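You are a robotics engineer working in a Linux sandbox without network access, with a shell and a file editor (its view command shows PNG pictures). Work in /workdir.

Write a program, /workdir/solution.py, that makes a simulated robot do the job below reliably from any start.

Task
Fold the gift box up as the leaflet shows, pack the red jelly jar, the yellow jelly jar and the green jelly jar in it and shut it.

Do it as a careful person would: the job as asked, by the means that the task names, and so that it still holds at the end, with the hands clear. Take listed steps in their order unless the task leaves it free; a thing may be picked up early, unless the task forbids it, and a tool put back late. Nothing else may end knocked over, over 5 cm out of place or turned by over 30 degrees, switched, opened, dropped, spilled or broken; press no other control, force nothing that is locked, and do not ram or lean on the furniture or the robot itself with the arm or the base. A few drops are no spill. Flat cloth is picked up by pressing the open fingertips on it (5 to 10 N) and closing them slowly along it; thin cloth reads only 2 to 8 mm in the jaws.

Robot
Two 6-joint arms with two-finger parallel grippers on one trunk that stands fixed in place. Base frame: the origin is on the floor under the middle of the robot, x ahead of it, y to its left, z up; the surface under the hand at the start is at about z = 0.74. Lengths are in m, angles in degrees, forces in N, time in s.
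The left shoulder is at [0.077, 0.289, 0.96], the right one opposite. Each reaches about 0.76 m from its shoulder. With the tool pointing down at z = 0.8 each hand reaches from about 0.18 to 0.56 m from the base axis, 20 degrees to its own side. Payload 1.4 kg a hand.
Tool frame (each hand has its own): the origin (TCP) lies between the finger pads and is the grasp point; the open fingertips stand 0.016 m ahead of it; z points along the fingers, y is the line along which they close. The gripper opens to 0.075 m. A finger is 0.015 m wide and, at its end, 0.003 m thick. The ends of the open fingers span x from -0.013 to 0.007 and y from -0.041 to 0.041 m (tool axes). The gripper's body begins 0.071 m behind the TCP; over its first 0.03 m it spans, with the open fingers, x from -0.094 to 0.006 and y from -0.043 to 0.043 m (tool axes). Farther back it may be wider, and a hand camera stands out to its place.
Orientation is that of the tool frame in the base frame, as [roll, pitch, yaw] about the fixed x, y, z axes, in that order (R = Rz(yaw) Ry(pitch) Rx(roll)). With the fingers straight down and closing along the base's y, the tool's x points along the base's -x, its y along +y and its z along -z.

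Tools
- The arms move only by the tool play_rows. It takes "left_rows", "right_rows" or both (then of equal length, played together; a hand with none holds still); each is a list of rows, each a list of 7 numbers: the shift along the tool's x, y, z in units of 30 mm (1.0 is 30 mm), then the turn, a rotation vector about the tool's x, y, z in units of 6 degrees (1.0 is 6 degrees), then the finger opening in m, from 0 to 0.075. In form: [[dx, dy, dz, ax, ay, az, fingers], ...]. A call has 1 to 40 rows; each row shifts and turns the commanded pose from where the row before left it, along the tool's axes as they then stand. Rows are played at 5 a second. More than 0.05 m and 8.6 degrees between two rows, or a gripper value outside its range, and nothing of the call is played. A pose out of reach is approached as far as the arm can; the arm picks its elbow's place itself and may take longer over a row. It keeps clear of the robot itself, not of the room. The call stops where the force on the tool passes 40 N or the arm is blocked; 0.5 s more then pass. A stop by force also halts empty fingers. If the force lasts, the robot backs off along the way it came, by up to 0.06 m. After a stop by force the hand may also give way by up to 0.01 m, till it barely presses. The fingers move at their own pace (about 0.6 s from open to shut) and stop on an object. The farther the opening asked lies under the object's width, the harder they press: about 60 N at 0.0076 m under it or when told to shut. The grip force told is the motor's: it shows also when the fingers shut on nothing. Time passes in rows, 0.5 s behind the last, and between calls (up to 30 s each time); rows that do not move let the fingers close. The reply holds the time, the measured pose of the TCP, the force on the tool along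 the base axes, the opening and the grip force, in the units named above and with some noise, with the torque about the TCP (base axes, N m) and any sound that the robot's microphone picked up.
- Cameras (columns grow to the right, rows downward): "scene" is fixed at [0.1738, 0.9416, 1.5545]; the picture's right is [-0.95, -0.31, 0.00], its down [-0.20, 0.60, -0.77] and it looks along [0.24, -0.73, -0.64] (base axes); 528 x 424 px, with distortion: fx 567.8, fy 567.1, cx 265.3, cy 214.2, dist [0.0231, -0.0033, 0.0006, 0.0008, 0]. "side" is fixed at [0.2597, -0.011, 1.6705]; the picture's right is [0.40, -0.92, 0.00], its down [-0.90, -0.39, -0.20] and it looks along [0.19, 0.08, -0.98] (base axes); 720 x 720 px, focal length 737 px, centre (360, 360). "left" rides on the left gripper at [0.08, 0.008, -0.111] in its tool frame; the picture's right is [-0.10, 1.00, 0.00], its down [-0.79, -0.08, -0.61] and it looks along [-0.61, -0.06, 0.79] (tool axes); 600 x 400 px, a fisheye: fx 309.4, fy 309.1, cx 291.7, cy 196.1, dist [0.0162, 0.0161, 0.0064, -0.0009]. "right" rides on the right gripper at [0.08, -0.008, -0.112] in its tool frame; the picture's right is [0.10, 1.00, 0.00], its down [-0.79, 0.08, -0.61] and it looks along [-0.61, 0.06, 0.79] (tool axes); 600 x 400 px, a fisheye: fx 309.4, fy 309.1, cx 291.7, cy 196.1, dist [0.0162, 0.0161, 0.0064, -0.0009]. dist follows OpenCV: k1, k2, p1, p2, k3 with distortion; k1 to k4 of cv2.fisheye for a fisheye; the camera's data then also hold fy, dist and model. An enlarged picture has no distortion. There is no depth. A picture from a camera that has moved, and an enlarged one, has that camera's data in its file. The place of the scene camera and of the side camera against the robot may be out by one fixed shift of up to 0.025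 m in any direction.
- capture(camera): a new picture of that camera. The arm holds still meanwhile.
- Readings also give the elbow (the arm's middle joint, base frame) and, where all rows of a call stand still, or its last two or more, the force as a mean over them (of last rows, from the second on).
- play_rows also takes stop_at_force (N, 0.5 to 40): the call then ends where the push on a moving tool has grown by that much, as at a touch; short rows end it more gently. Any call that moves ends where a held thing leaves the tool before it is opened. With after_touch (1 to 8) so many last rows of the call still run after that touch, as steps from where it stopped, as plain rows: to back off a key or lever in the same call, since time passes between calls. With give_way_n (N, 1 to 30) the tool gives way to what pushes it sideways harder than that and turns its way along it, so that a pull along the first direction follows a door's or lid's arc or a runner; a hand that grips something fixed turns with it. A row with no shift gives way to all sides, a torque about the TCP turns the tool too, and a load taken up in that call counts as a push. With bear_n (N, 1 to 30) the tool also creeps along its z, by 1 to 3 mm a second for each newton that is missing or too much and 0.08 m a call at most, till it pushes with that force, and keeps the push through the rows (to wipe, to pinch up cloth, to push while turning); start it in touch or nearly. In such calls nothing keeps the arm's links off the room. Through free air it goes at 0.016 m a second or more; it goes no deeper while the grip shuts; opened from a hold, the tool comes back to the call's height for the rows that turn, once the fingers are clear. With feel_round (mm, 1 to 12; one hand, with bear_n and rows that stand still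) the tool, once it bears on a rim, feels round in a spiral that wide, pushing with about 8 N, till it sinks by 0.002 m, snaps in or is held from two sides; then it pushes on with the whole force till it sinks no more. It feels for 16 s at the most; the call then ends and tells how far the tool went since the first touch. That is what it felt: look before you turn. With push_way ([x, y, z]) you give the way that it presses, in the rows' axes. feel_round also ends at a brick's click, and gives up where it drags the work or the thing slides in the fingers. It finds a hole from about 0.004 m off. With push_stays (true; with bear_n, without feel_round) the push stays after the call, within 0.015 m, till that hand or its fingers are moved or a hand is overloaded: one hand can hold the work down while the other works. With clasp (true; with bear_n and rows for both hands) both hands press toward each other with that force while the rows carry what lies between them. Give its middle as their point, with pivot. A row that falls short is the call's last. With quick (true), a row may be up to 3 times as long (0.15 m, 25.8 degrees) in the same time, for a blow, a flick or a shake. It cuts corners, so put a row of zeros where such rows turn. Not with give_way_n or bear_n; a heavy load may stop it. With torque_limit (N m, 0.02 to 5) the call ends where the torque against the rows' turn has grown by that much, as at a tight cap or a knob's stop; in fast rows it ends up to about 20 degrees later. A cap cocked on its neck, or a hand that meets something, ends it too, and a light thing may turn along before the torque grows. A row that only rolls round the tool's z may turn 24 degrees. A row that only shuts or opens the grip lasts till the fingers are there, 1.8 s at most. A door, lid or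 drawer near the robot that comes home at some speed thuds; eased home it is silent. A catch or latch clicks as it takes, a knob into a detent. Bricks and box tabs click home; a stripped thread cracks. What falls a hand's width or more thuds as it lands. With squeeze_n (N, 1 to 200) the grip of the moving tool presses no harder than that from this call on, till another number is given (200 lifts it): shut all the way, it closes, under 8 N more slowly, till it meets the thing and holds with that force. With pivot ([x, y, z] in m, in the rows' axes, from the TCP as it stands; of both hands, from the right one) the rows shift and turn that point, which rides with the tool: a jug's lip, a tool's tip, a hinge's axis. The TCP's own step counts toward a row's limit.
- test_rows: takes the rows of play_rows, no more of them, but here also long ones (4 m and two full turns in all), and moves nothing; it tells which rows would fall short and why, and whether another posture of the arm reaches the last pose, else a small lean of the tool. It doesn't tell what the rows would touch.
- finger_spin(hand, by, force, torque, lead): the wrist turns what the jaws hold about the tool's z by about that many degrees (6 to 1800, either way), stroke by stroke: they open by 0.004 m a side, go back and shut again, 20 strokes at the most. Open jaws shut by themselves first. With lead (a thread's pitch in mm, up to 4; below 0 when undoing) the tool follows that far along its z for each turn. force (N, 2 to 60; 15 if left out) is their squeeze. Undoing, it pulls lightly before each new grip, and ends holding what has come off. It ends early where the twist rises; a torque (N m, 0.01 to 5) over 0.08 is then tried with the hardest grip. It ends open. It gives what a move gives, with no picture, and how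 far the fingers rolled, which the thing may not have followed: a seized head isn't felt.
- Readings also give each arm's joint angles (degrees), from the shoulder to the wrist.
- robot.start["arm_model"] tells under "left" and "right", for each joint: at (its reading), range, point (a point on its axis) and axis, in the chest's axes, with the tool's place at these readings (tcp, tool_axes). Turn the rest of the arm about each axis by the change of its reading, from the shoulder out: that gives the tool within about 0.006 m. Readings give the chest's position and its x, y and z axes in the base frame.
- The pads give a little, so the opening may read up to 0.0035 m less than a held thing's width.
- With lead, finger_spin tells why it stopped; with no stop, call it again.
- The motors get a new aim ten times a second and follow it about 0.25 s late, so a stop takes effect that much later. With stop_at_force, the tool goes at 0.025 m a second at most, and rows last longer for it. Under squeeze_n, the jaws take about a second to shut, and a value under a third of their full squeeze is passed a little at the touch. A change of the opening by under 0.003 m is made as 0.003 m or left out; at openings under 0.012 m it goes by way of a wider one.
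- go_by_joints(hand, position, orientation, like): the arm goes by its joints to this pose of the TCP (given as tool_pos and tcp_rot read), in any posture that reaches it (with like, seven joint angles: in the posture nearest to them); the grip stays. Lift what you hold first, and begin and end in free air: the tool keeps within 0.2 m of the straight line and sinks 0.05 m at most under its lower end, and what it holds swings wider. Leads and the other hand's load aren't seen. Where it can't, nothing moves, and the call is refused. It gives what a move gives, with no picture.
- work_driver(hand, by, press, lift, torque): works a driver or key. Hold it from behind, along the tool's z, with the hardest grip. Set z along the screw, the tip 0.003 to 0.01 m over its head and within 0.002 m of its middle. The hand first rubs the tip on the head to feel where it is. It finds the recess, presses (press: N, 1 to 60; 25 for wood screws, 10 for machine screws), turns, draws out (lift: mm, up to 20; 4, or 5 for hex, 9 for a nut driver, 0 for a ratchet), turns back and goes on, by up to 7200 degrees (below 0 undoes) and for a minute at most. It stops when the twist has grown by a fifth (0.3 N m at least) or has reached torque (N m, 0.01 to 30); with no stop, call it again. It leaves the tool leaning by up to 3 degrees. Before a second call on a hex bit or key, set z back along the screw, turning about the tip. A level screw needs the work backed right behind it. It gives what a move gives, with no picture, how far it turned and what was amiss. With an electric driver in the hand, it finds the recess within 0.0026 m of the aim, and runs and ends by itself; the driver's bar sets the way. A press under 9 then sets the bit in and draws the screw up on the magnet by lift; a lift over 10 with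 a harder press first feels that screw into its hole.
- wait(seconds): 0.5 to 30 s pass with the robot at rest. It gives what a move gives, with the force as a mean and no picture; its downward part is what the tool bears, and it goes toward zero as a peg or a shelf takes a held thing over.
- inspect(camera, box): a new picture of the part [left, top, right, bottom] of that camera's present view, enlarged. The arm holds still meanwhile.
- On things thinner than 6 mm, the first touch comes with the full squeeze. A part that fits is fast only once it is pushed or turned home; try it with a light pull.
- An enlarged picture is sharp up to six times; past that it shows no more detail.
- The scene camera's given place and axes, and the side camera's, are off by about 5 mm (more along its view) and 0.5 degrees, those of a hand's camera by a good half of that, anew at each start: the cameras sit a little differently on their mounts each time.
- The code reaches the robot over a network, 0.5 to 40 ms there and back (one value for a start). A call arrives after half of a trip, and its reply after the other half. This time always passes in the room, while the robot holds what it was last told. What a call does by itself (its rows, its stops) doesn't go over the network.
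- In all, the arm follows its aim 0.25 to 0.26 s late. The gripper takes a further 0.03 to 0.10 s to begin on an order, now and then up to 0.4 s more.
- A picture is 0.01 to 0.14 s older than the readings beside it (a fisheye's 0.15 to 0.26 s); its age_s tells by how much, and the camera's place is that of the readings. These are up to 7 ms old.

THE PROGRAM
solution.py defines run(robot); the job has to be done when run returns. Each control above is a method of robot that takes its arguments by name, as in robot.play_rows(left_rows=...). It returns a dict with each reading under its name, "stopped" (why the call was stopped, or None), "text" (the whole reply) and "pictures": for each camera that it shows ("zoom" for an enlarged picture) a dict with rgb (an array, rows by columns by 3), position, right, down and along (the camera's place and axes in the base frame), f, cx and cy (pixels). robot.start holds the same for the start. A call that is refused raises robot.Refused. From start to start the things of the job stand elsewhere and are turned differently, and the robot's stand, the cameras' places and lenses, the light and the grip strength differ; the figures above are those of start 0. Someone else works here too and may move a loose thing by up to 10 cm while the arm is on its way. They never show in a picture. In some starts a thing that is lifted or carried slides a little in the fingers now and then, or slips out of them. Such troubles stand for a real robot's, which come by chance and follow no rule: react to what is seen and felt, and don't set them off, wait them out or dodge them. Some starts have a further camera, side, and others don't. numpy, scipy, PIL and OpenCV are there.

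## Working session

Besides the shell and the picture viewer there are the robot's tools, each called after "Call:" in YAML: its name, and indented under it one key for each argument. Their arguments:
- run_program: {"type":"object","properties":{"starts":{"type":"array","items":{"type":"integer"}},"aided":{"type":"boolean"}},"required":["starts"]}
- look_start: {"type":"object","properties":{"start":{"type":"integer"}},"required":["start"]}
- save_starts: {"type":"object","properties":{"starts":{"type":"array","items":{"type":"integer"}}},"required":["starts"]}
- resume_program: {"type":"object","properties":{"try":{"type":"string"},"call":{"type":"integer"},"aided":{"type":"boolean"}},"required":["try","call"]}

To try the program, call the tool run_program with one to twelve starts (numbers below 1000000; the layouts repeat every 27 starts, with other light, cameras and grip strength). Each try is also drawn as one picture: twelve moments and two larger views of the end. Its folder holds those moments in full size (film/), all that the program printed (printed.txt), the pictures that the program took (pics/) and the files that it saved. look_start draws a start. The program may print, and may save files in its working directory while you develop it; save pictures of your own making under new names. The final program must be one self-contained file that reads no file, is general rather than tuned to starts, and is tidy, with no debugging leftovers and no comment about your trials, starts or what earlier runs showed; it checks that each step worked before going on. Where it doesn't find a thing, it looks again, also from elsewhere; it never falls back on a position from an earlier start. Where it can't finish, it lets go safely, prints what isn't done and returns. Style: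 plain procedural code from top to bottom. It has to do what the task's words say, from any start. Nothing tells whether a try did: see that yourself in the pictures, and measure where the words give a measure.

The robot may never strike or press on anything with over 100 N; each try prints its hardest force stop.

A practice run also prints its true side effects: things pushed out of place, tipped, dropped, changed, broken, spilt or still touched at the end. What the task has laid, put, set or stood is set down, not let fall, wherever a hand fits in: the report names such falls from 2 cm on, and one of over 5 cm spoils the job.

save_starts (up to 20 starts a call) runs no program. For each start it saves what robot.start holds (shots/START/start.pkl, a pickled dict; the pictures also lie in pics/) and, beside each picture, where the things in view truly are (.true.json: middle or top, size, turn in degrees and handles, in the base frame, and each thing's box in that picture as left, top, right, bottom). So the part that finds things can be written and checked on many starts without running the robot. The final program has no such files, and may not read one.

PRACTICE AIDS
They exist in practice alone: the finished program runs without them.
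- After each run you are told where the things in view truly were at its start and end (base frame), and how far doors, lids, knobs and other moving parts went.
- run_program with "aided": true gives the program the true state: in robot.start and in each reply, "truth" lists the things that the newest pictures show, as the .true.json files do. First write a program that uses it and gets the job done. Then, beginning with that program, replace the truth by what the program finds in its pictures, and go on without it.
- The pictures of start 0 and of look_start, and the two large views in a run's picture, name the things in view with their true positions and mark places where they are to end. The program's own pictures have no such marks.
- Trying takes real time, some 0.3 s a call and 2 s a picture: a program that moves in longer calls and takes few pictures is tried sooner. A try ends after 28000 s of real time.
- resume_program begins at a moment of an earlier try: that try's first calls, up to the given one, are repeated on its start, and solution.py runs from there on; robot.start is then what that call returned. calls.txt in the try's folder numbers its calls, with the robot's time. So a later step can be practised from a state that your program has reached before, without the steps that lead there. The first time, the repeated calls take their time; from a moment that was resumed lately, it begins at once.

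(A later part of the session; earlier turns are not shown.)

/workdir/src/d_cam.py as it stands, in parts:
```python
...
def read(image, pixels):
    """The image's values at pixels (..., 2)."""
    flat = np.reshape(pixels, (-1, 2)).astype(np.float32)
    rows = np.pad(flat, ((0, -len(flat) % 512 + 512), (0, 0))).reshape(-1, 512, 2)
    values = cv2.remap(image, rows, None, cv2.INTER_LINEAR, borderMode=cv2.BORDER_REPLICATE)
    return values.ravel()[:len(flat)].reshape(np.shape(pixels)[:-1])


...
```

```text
truly, at the start (base frame, m): gift box middle [0.469, 0.11, 0.741], turned 9.0 degrees; red jelly jar middle [0.495, -0.151, 0.761], turned 155.0 degrees; gift box inside top [0.469, 0.114, 0.742], turned 9.0 degrees; yellow jelly jar middle [0.404, -0.191, 0.761], turned 135.0 degrees; green jelly jar middle [0.584, -0.109, 0.761], turned 75.0 degrees; gift box left wall top middle [0.32, 0.085, 0.741], turned to -0.0 degrees (shut 90.0, open 0.0); gift box left outer wall middle [0.351, 0.09, 0.741], turned to -0.0 degrees (shut 90.0, open 0.0); gift box left inner wall middle [0.29, 0.08, 0.741], turned to -0.0 degrees (shut 90.0, open 0.0); gift box left back ear middle [0.347, 0.169, 0.741], turned to -0.0 degrees (shut 90.0, open 0.0); gift box left front ear middle [0.373, 0.015, 0.741], turned to -0.0 degrees (shut 90.0, open 0.0); gift box left lid wing middle [0.34, 0.251, 0.741], turned to -0.0 degrees (shut 90.0, open 0.0); gift box back wall middle [0.456, 0.189, 0.741], turned to -0.0 degrees (shut 90.0, open 0.0); gift box front wall middle [0.482, 0.031, 0.741], turned to -0.0 degrees (shut 90.0, open 0.0); gift box lid middle [0.443, 0.267, 0.741], turned to -0.0 degrees (shut 90.0, open 0.0); gift box tuck flap middle [0.431, 0.341, 0.741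], turned to 0.0 degrees (shut 90.0, open 0.0); gift box right back ear middle [0.566, 0.205, 0.741], turned to -0.0 degrees (shut 90.0, open 0.0)
truly, at the end (base frame, m): gift box middle [0.409, 0.038, 0.741], turned -89.0 degrees; red jelly jar middle [0.406, 0.085, 0.763], turned -133.0 degrees; gift box inside top [0.413, 0.038, 0.742], turned -89.0 degrees; yellow jelly jar middle [0.407, 0.041, 0.763], turned 164.0 degrees; green jelly jar middle [0.409, -0.008, 0.763], turned 145.0 degrees; gift box left wall top middle [0.408, 0.126, 0.799], turned to 88.5 degrees (shut 90.0, open 0.0); gift box left front ear middle [0.378, 0.126, 0.769], turned to 89.4 degrees (shut 90.0, open 0.0); gift box left outer wall middle [0.407, 0.129, 0.77], turned to 89.5 degrees (shut 90.0, open 0.0); gift box left inner wall middle [0.408, 0.124, 0.771], turned to 90.8 degrees (shut 90.0, open 0.0); gift box left lid wing middle [0.407, 0.117, 0.776], turned to 99.0 degrees (shut 90.0, open 0.0); gift box left back ear middle [0.436, 0.127, 0.768], turned to 89.5 degrees (shut 90.0, open 0.0); gift box right wall top middle [0.411, -0.051, 0.799], turned to 88.3 degrees (shut 90.0, open 0.0); gift box right front ear middle [0.382, -0.052, 0.769], turned to 89.4 degrees (shut 90.0, open 0.0); gift box lid middle [0.409, 0.038, 0.797], turned to 91.1 degrees (shut 90.0, open 0.0); gift box right outer wall middle [0.412, -0.053, 0.77], turned to 89.5 degrees (shut 90.0, open 0.0); gift box front wall middle [0.358, 0.037, 0.77], turned to 89.1 degrees (shut 90.0, open 0.0)
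truly, parts that move: gift box left wall top turns from 90 (shut) to 0 (open) degrees: -0 at the start, -0.1 to 99.9 on the way, 88.5 at the end; gift box left outer wall turns from 90 (shut) to 0 (open) degrees: -0 at the start, -0.1 to 90 on the way, 89.5 at the end; gift box left inner wall turns from 90 (shut) to 0 (open) degrees: -0 at the start, -0.1 to 107 on the way, 90.8 at the end; gift box left back ear turns from 90 (shut) to 0 (open) degrees: -0 at the start, -18.7 to 167.8 on the way, 89.5 at the end; gift box left front ear turns from 90 (shut) to 0 (open) degrees: -0 at the start, -20.2 to 168.3 on the way, 89.4 at the end; gift box left lid wing turns from 90 (shut) to 0 (open) degrees: -0 at the start, -0 to 172 on the way, 99 at the end; gift box back wall turns from 90 (shut) to 0 (open) degrees: -0 at the start, -0.2 to 148.9 on the way, 91.3 at the end; gift box front wall turns from 90 (shut) to 0 (open) degrees: -0 at the start, -0 to 146.5 on the way, 89.1 at the end
The box is folded, packed and shut.

start 287: the program ran to its end; ended at 1163 s after 606 calls; force stops 0; side effects: none; picture: runs/123_start287/film.png
truly, at the start (base frame, m): gift box middle [0.32, 0.116, 0.741], turned -20.0 degrees; red jelly jar middle [0.433, -0.132, 0.761], turned -116.0 degrees; gift box inside top [0.322, 0.12, 0.742], turned -20.0 degrees; yellow jelly jar middle [0.653, -0.187, 0.761], turned 47.0 degrees; green jelly jar middle [0.645, 0.108, 0.761], turned -11.0 degrees; gift box back wall middle [0.347, 0.192, 0.741], turned to 0.0 degrees (shut 90.0, open 0.0); gift box left back ear middle [0.242, 0.227, 0.741], turned to -0.0 degrees (shut 90.0, open 0.0); gift box left outer wall middle [0.207, 0.157, 0.741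], turned to 0.0 degrees (shut 90.0, open 0.0); gift box front wall middle [0.294, 0.041, 0.741], turned to -0.0 degrees (shut 90.0, open 0.0); gift box left wall top middle [0.178, 0.167, 0.741], turned to -0.0 degrees (shut 90.0, open 0.0); gift box lid middle [0.374, 0.266, 0.741], turned to -0.0 degrees (shut 90.0, open 0.0); gift box left front ear middle [0.19, 0.08, 0.741], turned to -0.0 degrees (shut 90.0, open 0.0); gift box left lid wing middle [0.276, 0.302, 0.741], turned to -0.0 degrees (shut 90.0, open 0.0); gift box right back ear middle [0.451, 0.153, 0.741], turned to -0.0 degrees (shut 90.0, open 0.0); gift box left inner wall middle [0.149, 0.177, 0.741], turned to -0.0 degrees (shut 90.0, open 0.0); gift box right outer wall middle [0.433, 0.076, 0.741], turned to 0.0 degrees (shut 90.0, open 0.0)
truly, at the end (base frame, m): gift box middle [0.406, 0.041, 0.741], turned -87.0 degrees; red jelly jar middle [0.405, 0.086, 0.763], turned -48.0 degrees; gift box inside top [0.41, 0.041, 0.742], turned -87.0 degrees; yellow jelly jar middle [0.406, 0.044, 0.763], turned 83.0 degrees; green jelly jar middle [0.409, -0.007, 0.763], turned 22.0 degrees; gift box left wall top middle [0.402, 0.13, 0.799], turned to 88.8 degrees (shut 90.0, open 0.0); gift box left front ear middle [0.373, 0.128, 0.769], turned to 89.4 degrees (shut 90.0, open 0.0); gift box left outer wall middle [0.402, 0.132, 0.77], turned to 89.5 degrees (shut 90.0, open 0.0); gift box left inner wall middle [0.402, 0.127, 0.771], turned to 90.5 degrees (shut 90.0, open 0.0); gift box left lid wing middle [0.402, 0.12, 0.776], turned to 99.1 degrees (shut 90.0, open 0.0); gift box left back ear middle [0.43, 0.131, 0.768], turned to 89.5 degrees (shut 90.0, open 0.0); gift box right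 wall top middle [0.41, -0.047, 0.799], turned to 87.8 degrees (shut 90.0, open 0.0); cross bar middle [-0.057, 0.493, 0.748], turned 45.0 degrees; gift box right front ear middle [0.381, -0.049, 0.769], turned to 89.4 degrees (shut 90.0, open 0.0); gift box right outer wall middle [0.41, -0.05, 0.77], turned to 89.5 degrees (shut 90.0, open 0.0); gift box lid middle [0.406, 0.041, 0.797], turned to 91.1 degrees (shut 90.0, open 0.0)
truly, parts that move: gift box back wall turns from 90 (shut) to 0 (open) degrees: 0 at the start, -0.2 to 148.6 on the way, 91.2 at the end; gift box left back ear turns from 90 (shut) to 0 (open) degrees: -0 at the start, -17.7 to 169 on the way, 89.5 at the end; gift box left outer wall turns from 90 (shut) to 0 (open) degrees: 0 at the start, 0 to 90 on the way, 89.5 at the end; gift box front wall turns from 90 (shut) to 0 (open) degrees: -0 at the start, -0 to 150.2 on the way, 89.2 at the end; gift box left wall top turns from 90 (shut) to 0 (open) degrees: -0 at the start, -0 to 99.7 on the way, 88.8 at the end; gift box lid turns from 90 (shut) to 0 (open) degrees: -0 at the start, -41 to 91.2 on the way, 91.1 at the end; gift box left front ear turns from 90 (shut) to 0 (open) degrees: -0 at the start, -27.7 to 168.4 on the way, 89.4 at the end; gift box left lid wing turns from 90 (shut) to 0 (open) degrees: -0 at the start, -0 to 172 on the way, 99.1 at the end
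The box is folded, packed and shut.

start 288: the program ran to its end; ended at 1149 s after 603 calls; force stops 1, the hardest at 40 N; side effects: none; picture: runs/123_start288/film.png
truly, at the start (base frame, m): gift box middle [0.446, 0.103, 0.741], turned -112.0 degrees; red jelly jar middle [0.353, -0.189, 0.761], turned 41.0 degrees; gift box inside top [0.45, 0.102, 0.742], turned -112.0 degrees; yellow jelly jar middle [0.648, -0.108, 0.761], turned -123.0 degrees; green jelly jar middle [0.451, -0.12, 0.761], turned 62.0 degrees; gift box right front ear middle [0.332, 0.03, 0.741], turned to -0.0 degrees (shut 90.0, open 0.0); gift box front wall middle [0.372, 0.133, 0.741], turned to -0.0 degrees (shut 90.0, open 0.0); gift box right outer wall middle [0.401, -0.008, 0.741], turned to 0.0 degrees (shut 90.0, open 0.0); gift box right wall top middle [0.389, -0.037, 0.741], turned to -0.0 degrees (shut 90.0, open 0.0); gift box right inner wall middle [0.378, -0.065, 0.741], turned to -0.0 degrees (shut 90.0, open 0.0); gift box left front ear middle [0.415, 0.235, 0.741], turned to -0.0 degrees (shut 90.0, open 0.0); gift box right back ear middle [0.477, -0.029, 0.741], turned to -0.0 degrees (shut 90.0, open 0.0); gift box back wall middle [0.52, 0.073, 0.741], turned to 0.0 degrees (shut 90.0, open 0.0); gift box left outer wall middle [0.491, 0.214, 0.741], turned to 0.0 degrees (shut 90.0, open 0.0); gift box left wall top middle [0.503, 0.243, 0.741], turned to -0.0 degrees (shut 90.0, open 0.0); gift box left back ear middle [0.56, 0.176, 0.741], turned to -0.0 degrees (shut 90.0, open 0.0)
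truly, at the end (base frame, m): gift box middle [0.402, 0.038, 0.741], turned -89.0 degrees; red jelly jar middle [0.401, 0.083, 0.763], turned 126.0 degrees; yellow jelly jar middle [0.401, 0.041, 0.763], turned -34.0 degrees; green jelly jar middle [0.402, -0.005, 0.763], turned 129.0 degrees; gift box left wall top middle [0.4, 0.127, 0.799], turned to 87.5 degrees (shut 90.0, open 0.0); gift box left front ear middle [0.371, 0.127, 0.769], turned to 89.4 degrees (shut 90.0, open 0.0); gift box left outer wall middle [0.4, 0.129, 0.77], turned to 89.5 degrees (shut 90.0, open 0.0); gift box left inner wall middle [0.4, 0.124, 0.771], turned to 91.8 degrees (shut 90.0, open 0.0); gift box left lid wing middle [0.4, 0.117, 0.776], turned to 99.1 degrees (shut 90.0, open 0.0); gift box left back ear middle [0.428, 0.127, 0.768], turned to 89.5 degrees (shut 90.0, open 0.0); gift box right wall top middle [0.403, -0.05, 0.799], turned to 88.0 degrees (shut 90.0, open 0.0); cross bar middle [0.458, 0.689, 0.748], turned 0.0 degrees; gift box right outer wall middle [0.403, -0.053, 0.77], turned to 89.5 degrees (shut 90.0, open 0.0); gift box right inner wall middle [0.403, -0.047, 0.771], turned to 91.3 degrees (shut 90.0, open 0.0); gift box lid middle [0.402, 0.038, 0.797], turned to 91.0 degrees (shut 90.0, open 0.0); gift box front wall middle [0.35, 0.038, 0.77], turned to 89.1 degrees (shut 90.0, open 0.0)
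truly, parts that move: gift box right front ear turns from 90 (shut) to 0 (open) degrees: -0 at the start, -27.7 to 165.5 on the way, 89.5 at the end; gift box front wall turns from 90 (shut) to 0 (open) degrees: -0 at the start, -0 to 149.5 on the way, 89.1 at the end; gift box right outer wall turns from 90 (shut) to 0 (open) degrees: 0 at the start, -0.1 to 90.2 on the way, 89.5 at the end; gift box right wall top turns from 90 (shut) to 0 (open) degrees: -0 at the start, -0 to 100.5 on the way, 88 at the end; gift box right inner wall turns from 90 (shut) to 0 (open) degrees: -0 at the start, -0.1 to 107.2 on the way, 91.3 at the end; gift box left front ear turns from 90 (shut) to 0 (open) degrees: -0 at the start, -27.7 to 166.7 on the way, 89.4 at the end; gift box right back ear turns from 90 (shut) to 0 (open) degrees: -0 at the start, -23.5 to 156.4 on the way, 89.5 at the end; gift box back wall turns from 90 (shut) to 0 (open) degrees: 0 at the start, -0.2 to 150.6 on the way, 91.3 at the end
Trying again, as a move was cut short (stopped in row 1 (left hand): the force on the tool passed its limit at 40 N (the readings are from after the stop); the commanded pose is now the measured one).
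The box is folded, packed and shut.

start 289: the program ran to its end; ended at 1106 s after 571 calls; force stops 0; side effects: none; picture: runs/123_start289/film.png
truly, at the start (base frame, m): gift box middle [0.478, 0.036, 0.741], turned -84.0 degrees; red jelly jar middle [0.467, -0.251, 0.761], turned 82.0 degrees; gift box inside top [0.482, 0.036, 0.742], turned -84.0 degrees; yellow jelly jar middle [0.615, -0.329, 0.761], turned 88.0 degrees; green jelly jar middle [0.62, -0.232, 0.761], turned -156.0 degrees; gift box front wall middle [0.399, 0.027, 0.741], turned to 0.0 degrees (shut 90.0, open 0.0); gift box left front ear middle [0.389, 0.138, 0.741], turned to -0.0 degrees (shut 90.0, open 0.0); gift box left outer wall middle [0.466, 0.155, 0.741], turned to -0.0 degrees (shut 90.0, open 0.0); gift box right front ear middle [0.411, -0.083, 0.741], turned to -0.0 degrees (shut 90.0, open 0.0); gift box left wall top middle [0.462, 0.186, 0.741], turned to -0.0 degrees (shut 90.0, open 0.0); gift box left inner wall middle [0.459, 0.216, 0.741], turned to -0.0 degrees (shut 90.0, open 0.0); gift box right outer wall middle [0.49, -0.084, 0.741], turned to -0.0 degrees (shut 90.0, open 0.0); gift box back wall middle [0.558, 0.044, 0.741], turned to -0.0 degrees (shut 90.0, open 0.0); gift box left back ear middle [0.544, 0.154, 0.741], turned to 0.0 degrees (shut 90.0, open 0.0); gift box right wall top middle [0.493, -0.115, 0.741], turned to -0.0 degrees (shut 90.0, open 0.0); gift box right inner wall middle [0.497, -0.145, 0.741], turned to -0.0 degrees (shut 90.0, open 0.0)
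truly, at the end (base frame, m): gift box middle [0.391, 0.037, 0.741], turned -89.0 degrees; red jelly jar middle [0.387, 0.086, 0.763], turned 170.0 degrees; yellow jelly jar middle [0.388, 0.045, 0.763], turned -172.0 degrees; green jelly jar middle [0.387, -0.006, 0.763], turned -72.0 degrees; gift box left wall top middle [0.389, 0.126, 0.799], turned to 89.9 degrees (shut 90.0, open 0.0); gift box left front ear middle [0.36, 0.125, 0.769], turned to 89.4 degrees (shut 90.0, open 0.0); gift box left outer wall middle [0.389, 0.128, 0.77], turned to 89.5 degrees (shut 90.0, open 0.0); gift box left inner wall middle [0.389, 0.123, 0.771], turned to 89.3 degrees (shut 90.0, open 0.0); gift box left lid wing middle [0.389, 0.116, 0.776], turned to 99.0 degrees (shut 90.0, open 0.0); gift box left back ear middle [0.417, 0.126, 0.768], turned to 89.5 degrees (shut 90.0, open 0.0); gift box right wall top middle [0.393, -0.052, 0.799], turned to 87.8 degrees (shut 90.0, open 0.0); gift box right front ear middle [0.364, -0.052, 0.769], turned to 89.4 degrees (shut 90.0, open 0.0); cross bar middle [0.508, 0.639, 0.748], turned 0.0 degrees; gift box right outer wall middle [0.393, -0.054, 0.77], turned to 89.5 degrees (shut 90.0, open 0.0); gift box lid middle [0.391, 0.037, 0.797], turned to 91.1 degrees (shut 90.0, open 0.0); gift box front wall middle [0.34, 0.036, 0.77], turned to 89.1 degrees (shut 90.0, open 0.0)
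truly, parts that move: gift box front wall turns from 90 (shut) to 0 (open) degrees: 0 at the start, 0 to 144.2 on the way, 89.1 at the end; gift box left front ear turns from 90 (shut) to 0 (open) degrees: -0 at the start, -12.9 to 166.8 on the way, 89.4 at the end; gift box left outer wall turns from 90 (shut) to 0 (open) degrees: -0 at the start, -1.9 to 90.3 on the way, 89.5 at the end; gift box right front ear turns from 90 (shut) to 0 (open) degrees: -0 at the start, -12.9 to 168.3 on the way, 89.4 at the end; gift box left wall top turns from 90 (shut) to 0 (open) degrees: -0 at the start, -0 to 99.8 on the way, 89.9 at the end; gift box left inner wall turns from 90 (shut) to 0 (open) degrees: -0 at the start, -0 to 106.8 on the way, 89.3 at the end; gift box right outer wall turns from 90 (shut) to 0 (open) degrees: -0 at the start, -0 to 90.1 on the way, 89.5 at the end; gift box back wall turns from 90 (shut) to 0 (open) degrees: -0 at the start, -0.2 to 149.6 on the way, 91.3 at the end
Trying again, as the right hand missed the red jar.
The box is folded, packed and shut.
```

```bash
cd /workdir && cat > dev/ends.py <<'E'
import cv2,glob,numpy as np,sys
tiles=[]
for d in sorted(sum((glob.glob('runs/%s_start*'%r) for r in sys.argv[1:]),[])):
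    fs=sorted(glob.glob(d+'/pics/*_right.png'))
    for f in (fs[-2],fs[-1]):
        im=cv2.imread(f); im=im[0:190,200:440].copy(); im=cv2.resize(im,(192,152),interpolation=cv2.INTER_AREA)
        im=np.clip(im*(160/np.percentile(im,80)),0,255).astype(np.uint8)
        cv2.putText(im,d.split('start')[1],(2,14),0,0.5,(255,0,0),2); tiles.append(im)
while len(tiles)%6: tiles.append(tiles[0]*0)
cv2.imwrite('/tmp/ends.jpg',np.vstack([np.hstack(tiles[i:i+6]) for i in range(0,len(tiles),6)]))
E
python3 dev/ends.py 123; for s in 280 284 289; do echo $s; ls runs/123_start$s/pics/*.png | xargs -n1 basename | sed 's/.png//;s/ight//;s/eft//' | sed -n '33,70p' | tr '\n' ' '; echo; done
```

```text
280
076_l 077_r 081_r 084_r 086_r 089_r 091_r 136_r 148_r 159_l 160_r 172_l 173_r 176_r 186_l 187_r 191_r 193_r 203_l 204_r 208_r 210_r 212_r 214_r 237_l 238_r 253_l 254_r 269_l 270_r 283_l 284_r 298_l 299_r 313_l 314_r 327_l 328_r 
284
075_l 076_r 080_r 083_r 085_r 088_r 090_r 093_r 140_r 151_r 163_r 173_l 174_r 178_r 180_r 182_r 184_r 196_l 197_r 211_l 212_r 229_l 230_r 234_l 235_r 251_l 252_r 268_l 269_r 286_l 287_r 300_l 301_r 316_l 317_r 330_l 331_r 344_l 
289
076_l 077_r 081_r 084_r 086_r 089_r 091_r 094_r 096_r 099_r 141_l 142_r 156_l 157_r 160_r 162_r 173_l 174_r 177_r 179_r 198_l 199_r 214_l 215_r 230_l 231_r 248_l 249_r 263_l 264_r 277_l 278_r 304_l 305_r 328_l 329_r 342_l 343_r 
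```

View /tmp/ends.jpg

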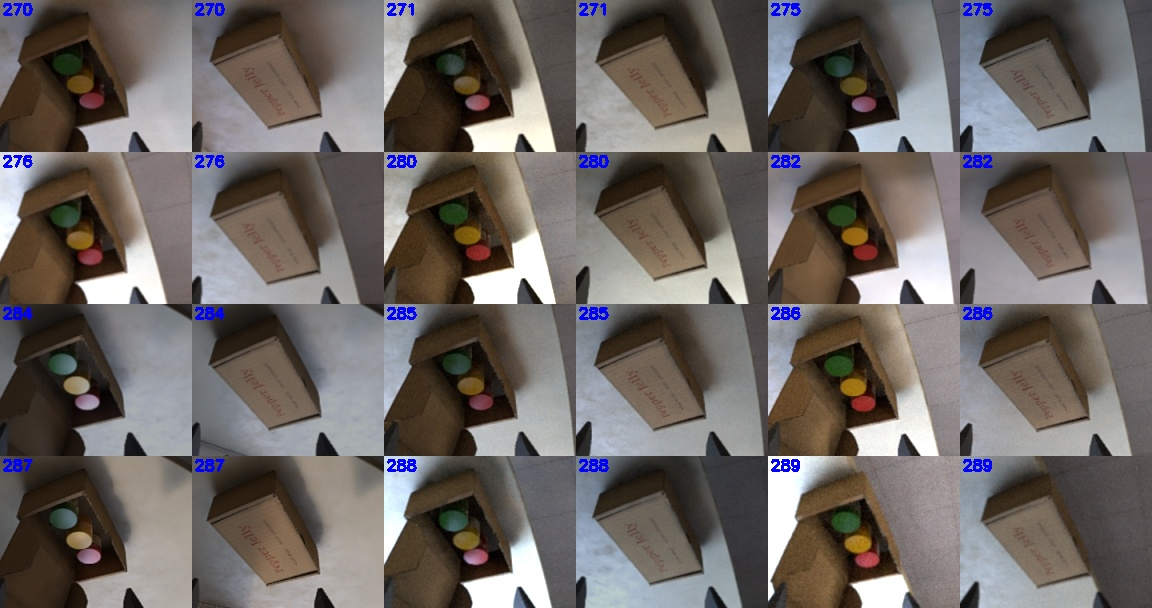

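```bash
cd /workdir && python3 - <<'E'
import cv2,numpy as np
t=[]
for s,ns in ((280,(191,193,208,210)),(284,(151,163,178,180)),(289,(160,162,177,179))):
  for n in ns:
    im=cv2.imread('runs/123_start%d/pics/%03d_right.png'%(s,n)); im=cv2.resize(im[:260,130:470],(300,230),interpolation=cv2.INTER_AREA)
    im=np.clip(im*(150/np.percentile(im,80)),0,255).astype(np.uint8); cv2.putText(im,'%d %d'%(s,n),(4,18),0,0.6,(255,0,0),2); t.append(im)
cv2.imwrite('/tmp/s.jpg',np.vstack([np.hstack(t[i:i+4]) for i in range(0,12,4)]))
E
cat dev/peek.py; sed -n '160,168p' runs/123_start289/calls.txt
```

```text
import numpy as np, cv2
def run(robot):
    s=robot.start
    print(s['text'][-400:] if 0 else {k:s[k] for k in ('right_tool_pos','right_opening','right_ft_force','left_tool_pos','left_opening')})
    r=robot.inspect(camera='scene',box=[190,120,370,280]); cv2.imwrite('v_scene.jpg',r['pictures']['zoom']['rgb'][...,::-1])
    T={}
    for cam in ('scene','right','left'):
        r=robot.capture(camera=cam); cv2.imwrite('w_%s.jpg'%cam,r['pictures'][cam]['rgb'][...,::-1])
        t=r['truth']; t=t['things'] if isinstance(t,dict) else t
        T.update({x['name'].replace('gift box ',''):x for x in t})
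    print({k:round(v['now']) for k,v in T.items() if 'now' in v}, T['gift box']['centre'],T['gift box']['yaw'],T['gift box'].get('tilt'))
160 254.0 s play_rows
161 254.9 s play_rows
162 257.5 s play_rows
163 258.2 s play_rows
164 259.7 s play_rows
165 260.9 s play_rows
166 265.2 s play_rows
167 265.2 s capture
168 265.3 s capture
```

View /tmp/s.jpg

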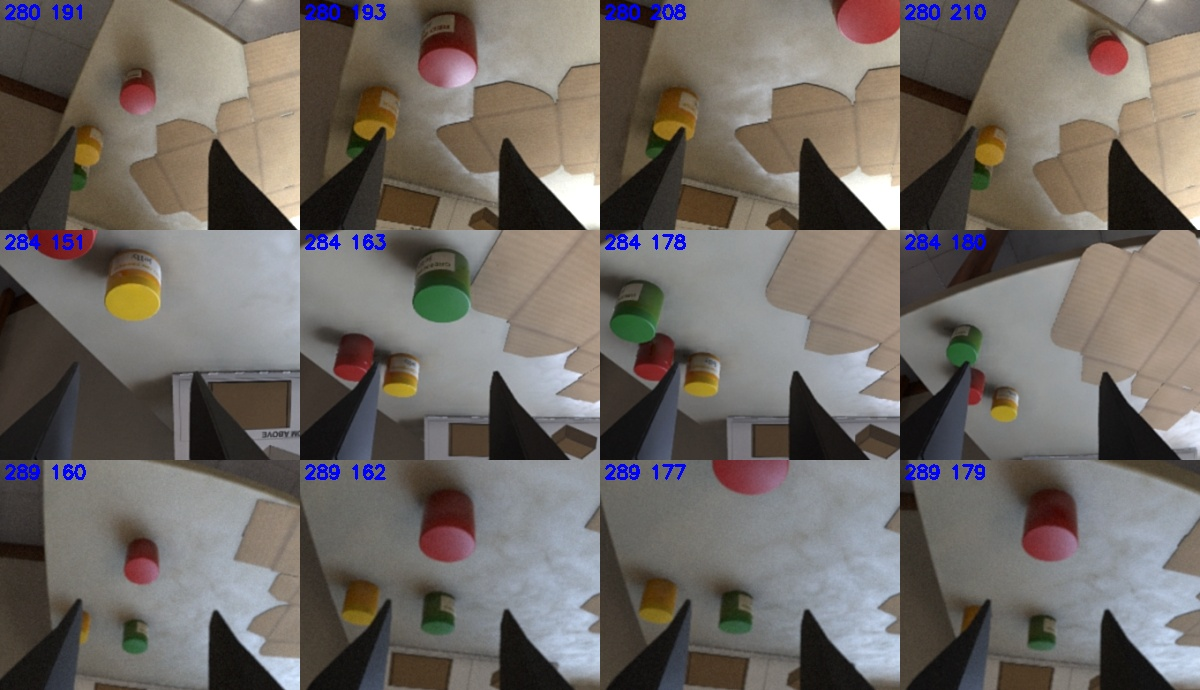

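```bash
cd /workdir && cat src/d_cam.py src/e_edges.py; python3 - <<'E'
import ast,re
s=open('/workdir/solution.py').read(); t=ast.parse(s)
names=[n.name for n in t.body if isinstance(n,(ast.FunctionDef,ast.ClassDef))]+[x.id for n in t.body if isinstance(n,ast.Assign) for tt in n.targets for x in ast.walk(tt) if isinstance(x,ast.Name)]
print('unused',[n for n in names if len(re.findall(r'\b%s\b'%n,s))<2], 'dups',[n for n in set(names) if names.count(n)>1])
print('longest',sorted(len(l) for l in s.split('\n'))[-8:], len(s.split('\n')))
E
```

```text
# ---------------------------------------------------------------- cameras
SIGHT = np.array([-0.37, 0, 0.93])
FINGER = [(16, -6, 3), (-12, -33, 10), (-42, -62, 21), (-66, -95, 28)]


def project(cam, P):
    """Pixels of the points P (..., 3), and their depth."""
    d = np.asarray(P) - cam["position"]
    x, y, z = d @ cam["right"], d @ cam["down"], d @ cam["along"]
    if cam.get("model") == "fisheye":
        r = np.hypot(x, y) + 1e-12
        t = np.arctan2(r, z)
        k = cam["dist"]
        s = t * (1 + t**2 * (k[0] + t**2 * (k[1] + t**2 * (k[2] + t**2 * k[3])))) / r
        x, y = x * s, y * s
    else:
        x, y = x / np.maximum(z, 1e-3), y / np.maximum(z, 1e-3)
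        if cam.get("model") == "radial":
            k = cam["dist"]
            r2 = np.minimum(x * x + y * y, 1.5)
            s = 1 + r2 * (k[0] + r2 * (k[1] + r2 * k[4]))
            x, y = (x * s + 2 * k[2] * x * y + k[3] * (r2 + 2 * x * x),
                    y * s + 2 * k[3] * x * y + k[2] * (r2 + 2 * y * y))
    return np.stack([cam["cx"] + cam["f"] * x, cam["cy"] + cam.get("fy", cam["f"]) * y], -1), z


def camera_axes(cam):
    return np.stack([cam["right"], cam["down"], cam["along"]], 1)


def placed(cam, position, axes):
    return {**cam, "position": position, "right": axes[:, 0], "down": axes[:, 1], "along": axes[:, 2]}


def nudged(cam, x):
    """The camera shifted by x[:3] and turned by x[3:]."""
    return placed(cam, cam["position"] + x[:3], rotmat(x[3:6]) @ camera_axes(cam))


def wrist_camera(arm, q, seat, offset, shift, mount):
    """Place and axes of a wrist camera for the joint readings q and a calibration."""
    p, R = forward(arm, q + offset)[:2]
    return p + shift + R @ (seat[0] + mount[:3]), R @ rotmat(mount[3:]) @ seat[1]


def develop(cam):
    """Add to a picture its brightness and its two colour ratios, as logarithms, the table being about neutral."""
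    logs = np.log(cv2.GaussianBlur(cam["rgb"].astype(np.float32), (0, 0), 0.8) + 4)
    light = logs.mean(2)
    ratios = cv2.GaussianBlur(logs[..., :2] - logs[..., 1:], (0, 0), 0.7)
    ratios -= np.median(ratios[light > np.median(light)], axis=0)
    return {"free": np.pad(np.ones_like(light)[5:-5, 5:-5], 5), **cam, "light": light, "warm": ratios[..., 0], "pale": ratios[..., 1],
            "card": np.minimum(ratios[..., 0] + 0.5 * ratios[..., 1], 0.5)}


def read(image, pixels):
    """The image's values at pixels (..., 2)."""
    flat = np.reshape(pixels, (-1, 2)).astype(np.float32)
    rows = np.pad(flat, ((0, -len(flat) % 512 + 512), (0, 0))).reshape(-1, 512, 2)
    values = cv2.remap(image, rows, None, cv2.INTER_LINEAR, borderMode=cv2.BORDER_REPLICATE)
    return values.ravel()[:len(flat)].reshape(np.shape(pixels)[:-1])


def in_picture(view, pixels, depth):
    return (depth > 0.03) & (read(view["free"], pixels) > 0.5)


def free_of_gripper(cam, p, R, gap):
    """The part of a wrist picture that the hand's own fingers and body leave free."""
    hidden = np.zeros(cam["rgb"].shape[:2], np.float32)
    for side in (1, -1):
        rings = [[(x, side * (gap * 500 + y), z) for x in (back, 7) for y in (0, wide)] for z, back, wide in FINGER]
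        for part in [a + b for a, b in zip(rings, rings[1:])]:
            pixels = project(cam, p + np.array(part) @ R.T / 1000)[0]
            cv2.fillConvexPoly(hidden, cv2.convexHull(np.int32(pixels)), 1)
    hidden[int(project(cam, p + R @ [0.007, 0, -0.06])[0][1]):] = 1
    return np.pad(1 - cv2.dilate(hidden, np.ones((9, 9)))[5:-5, 5:-5], 5)


def wrist_view(hand):
    """A picture of a wrist camera, placed by the calibration."""
    arm = S.arm[hand]
    cam = S.robot.capture(camera=hand)["pictures"][hand]
    p, R = read_pose(hand)
    seat = R.T @ (cam["position"] - p), R.T @ camera_axes(cam)
    q, free = read_joints(hand), free_of_gripper(cam, p, R, opening(hand))
    cam = placed(cam, *wrist_camera(arm, q, seat, arm.offset, arm.shift, arm.mount))
    return develop({**cam, "q": q, "seat": seat, "free": free})


def viewpoint(hand, target, toward, tilt, distance, gap=0.0):
    """Waypoint from which the wrist camera sees a place over the fingers, looking toward a bearing."""
    R = lean(toward, tilt, toward)
    return via(hand, target - distance * R @ SIGHT, R, gap, point=LENS)

# ---------------------------------------------------------------- fitting a model's edges to pictures
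def across(view, points, tangents):
    """Pixels of points on edges, the picture's directions across these edges, and which of them are in the picture."""
    pixels, depth = project(view, points)
    along = project(view, points + 0.001 * tangents)[0] - pixels
    along /= np.linalg.norm(along, axis=-1, keepdims=True) + 1e-9
    return pixels, along[..., ::-1] * [-1, 1], in_picture(view, pixels, depth)


def profile(image, pixels, normals, offsets):
    """The image's values at offsets across each edge, smoothed along it."""
    spots = pixels[:, None] + normals[:, None] * offsets[:, None]
    along = normals[:, None, ::-1] * [2, -2]
    return (read(image, spots - along) + read(image, spots) + read(image, spots + along)) / 3


def evidence(view, channel, pixels, normals, sides, reach):
    """How much the picture looks like the edges (0 to 1), at offsets up to reach across them.

    An edge with a side has the thing's colour on that side alone; any other has it on both."""
    offsets = np.arange(-reach - 2, reach + 2.5)
    colour = profile(view[channel], pixels, normals, offsets)
    light = profile(view["light"], pixels, normals, offsets)
    step, shade = colour[:, 3:-1] - colour[:, 1:-3], np.abs(light[:, 3:-1] - light[:, 1:-3])
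    rim = np.clip(sides[:, None] * step / 0.08 + shade / 0.3, 0, None)
    fold = (shade / 0.1 + np.abs(step) / 0.12) * np.clip(np.minimum(colour[:, 4:], colour[:, :-4]) / 0.06, 0, 1)
    strength = np.where(sides[:, None] == 0, fold, rim)
    padded = np.pad(strength, ((0, 0), (2, 2)), "edge")
    peak = strength / (np.max([padded[:, k:k + 2 * reach + 1] for k in range(5)], 0) + 1e-6)
    return offsets[2:-2], peak**4 * strength**3 / (strength**3 + 0.25)


def snap(edges_at, spread, channel="card", reach=10, play_px=1.5):
    """The numbers x, expected within spread of zero, that lay a model's edges on those of the pictures.

    edges_at(x) lists for each view (view, a function from x to the visible edge points, their tangents, their sides).
    Each picture may also shift by about play_px. Gives x, its precision and the share of the edges that was found."""
    count, sets = len(spread), edges_at(np.zeros(len(spread)))
    spread = np.r_[spread, [play_px] * 2 * len(sets)]
    x = np.zeros(len(spread))
    for reach, blurs in ((reach, (reach / 2, reach / 3, reach / 5)), (4, (2, 1.3, 0.9))):
        slopes, weights = [], []
        for k, (view, points_at, tangents, sides) in enumerate(sets):
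            pixels, normals, seen = across(view, points_at(x[:count]), tangents)
            slope = np.zeros((len(pixels), len(x)))
            for i, dx in enumerate(np.diag(spread[:count] / 100)):
                slope[:, i] = ((project(view, points_at(x[:count] + dx))[0] - pixels) * normals).sum(1) / dx[i]
            own = slice(count + 2 * k, count + 2 * k + 2)
            slope[:, own] = normals
            offsets, weight = evidence(view, channel, (pixels + x[own])[seen], normals[seen], sides[seen], reach)
            slopes.append(slope[seen])
            weights.append(weight)
        slope, weight, dx = np.vstack(slopes), np.vstack(weights), np.zeros(len(x))
        for blur in np.repeat(blurs, 4):
            near = weight * np.exp(-0.5 * ((offsets - (slope @ dx)[:, None]) / blur) ** 2)
            trust = near.sum(1) / (near.sum(1) + 0.25) / (4 * blur**2)
            precision = slope.T @ (slope * trust[:, None]) + np.diag(spread**-2)
            dx = np.linalg.solve(precision, slope.T @ (trust * (near @ offsets) / (near.sum(1) + 1e-9)) - x / spread**2)
        x += dx
        if reach > 4:
            sets = edges_at(x[:count])
    return x[:count], precision[:count, :count], near.max(1).sum() / max(len(near), 20)


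def contrast(view, channel, points, tangents, sides, shifts, width):
    """For each shift of an outline: how much more colour lies just inside it than just outside."""
    normals = across(view, points + shifts.mean(0), tangents)[1] * sides[:, None]
    pixels, depth = project(view, points + shifts[:, None])
    image = cv2.blur(view[channel], (width, width))
    step = read(image, pixels + width * normals) - read(image, pixels - width * normals)
    return (np.clip(step, -0.15, 0.15) * in_picture(view, pixels, depth)).sum(1)


def grid(half_x, half_y, step):
    """Level shifts that fill a rectangle."""
    x, y = np.meshgrid(*(np.arange(-int(half / step), int(half / step) + 1) * step for half in (half_x, half_y)))
    return np.stack([x.ravel(), y.ravel(), np.zeros(x.size)], 1)
unused ['blend', 'run'] dups []
longest [124, 124, 124, 124, 124, 126, 130, 134] 1851
```

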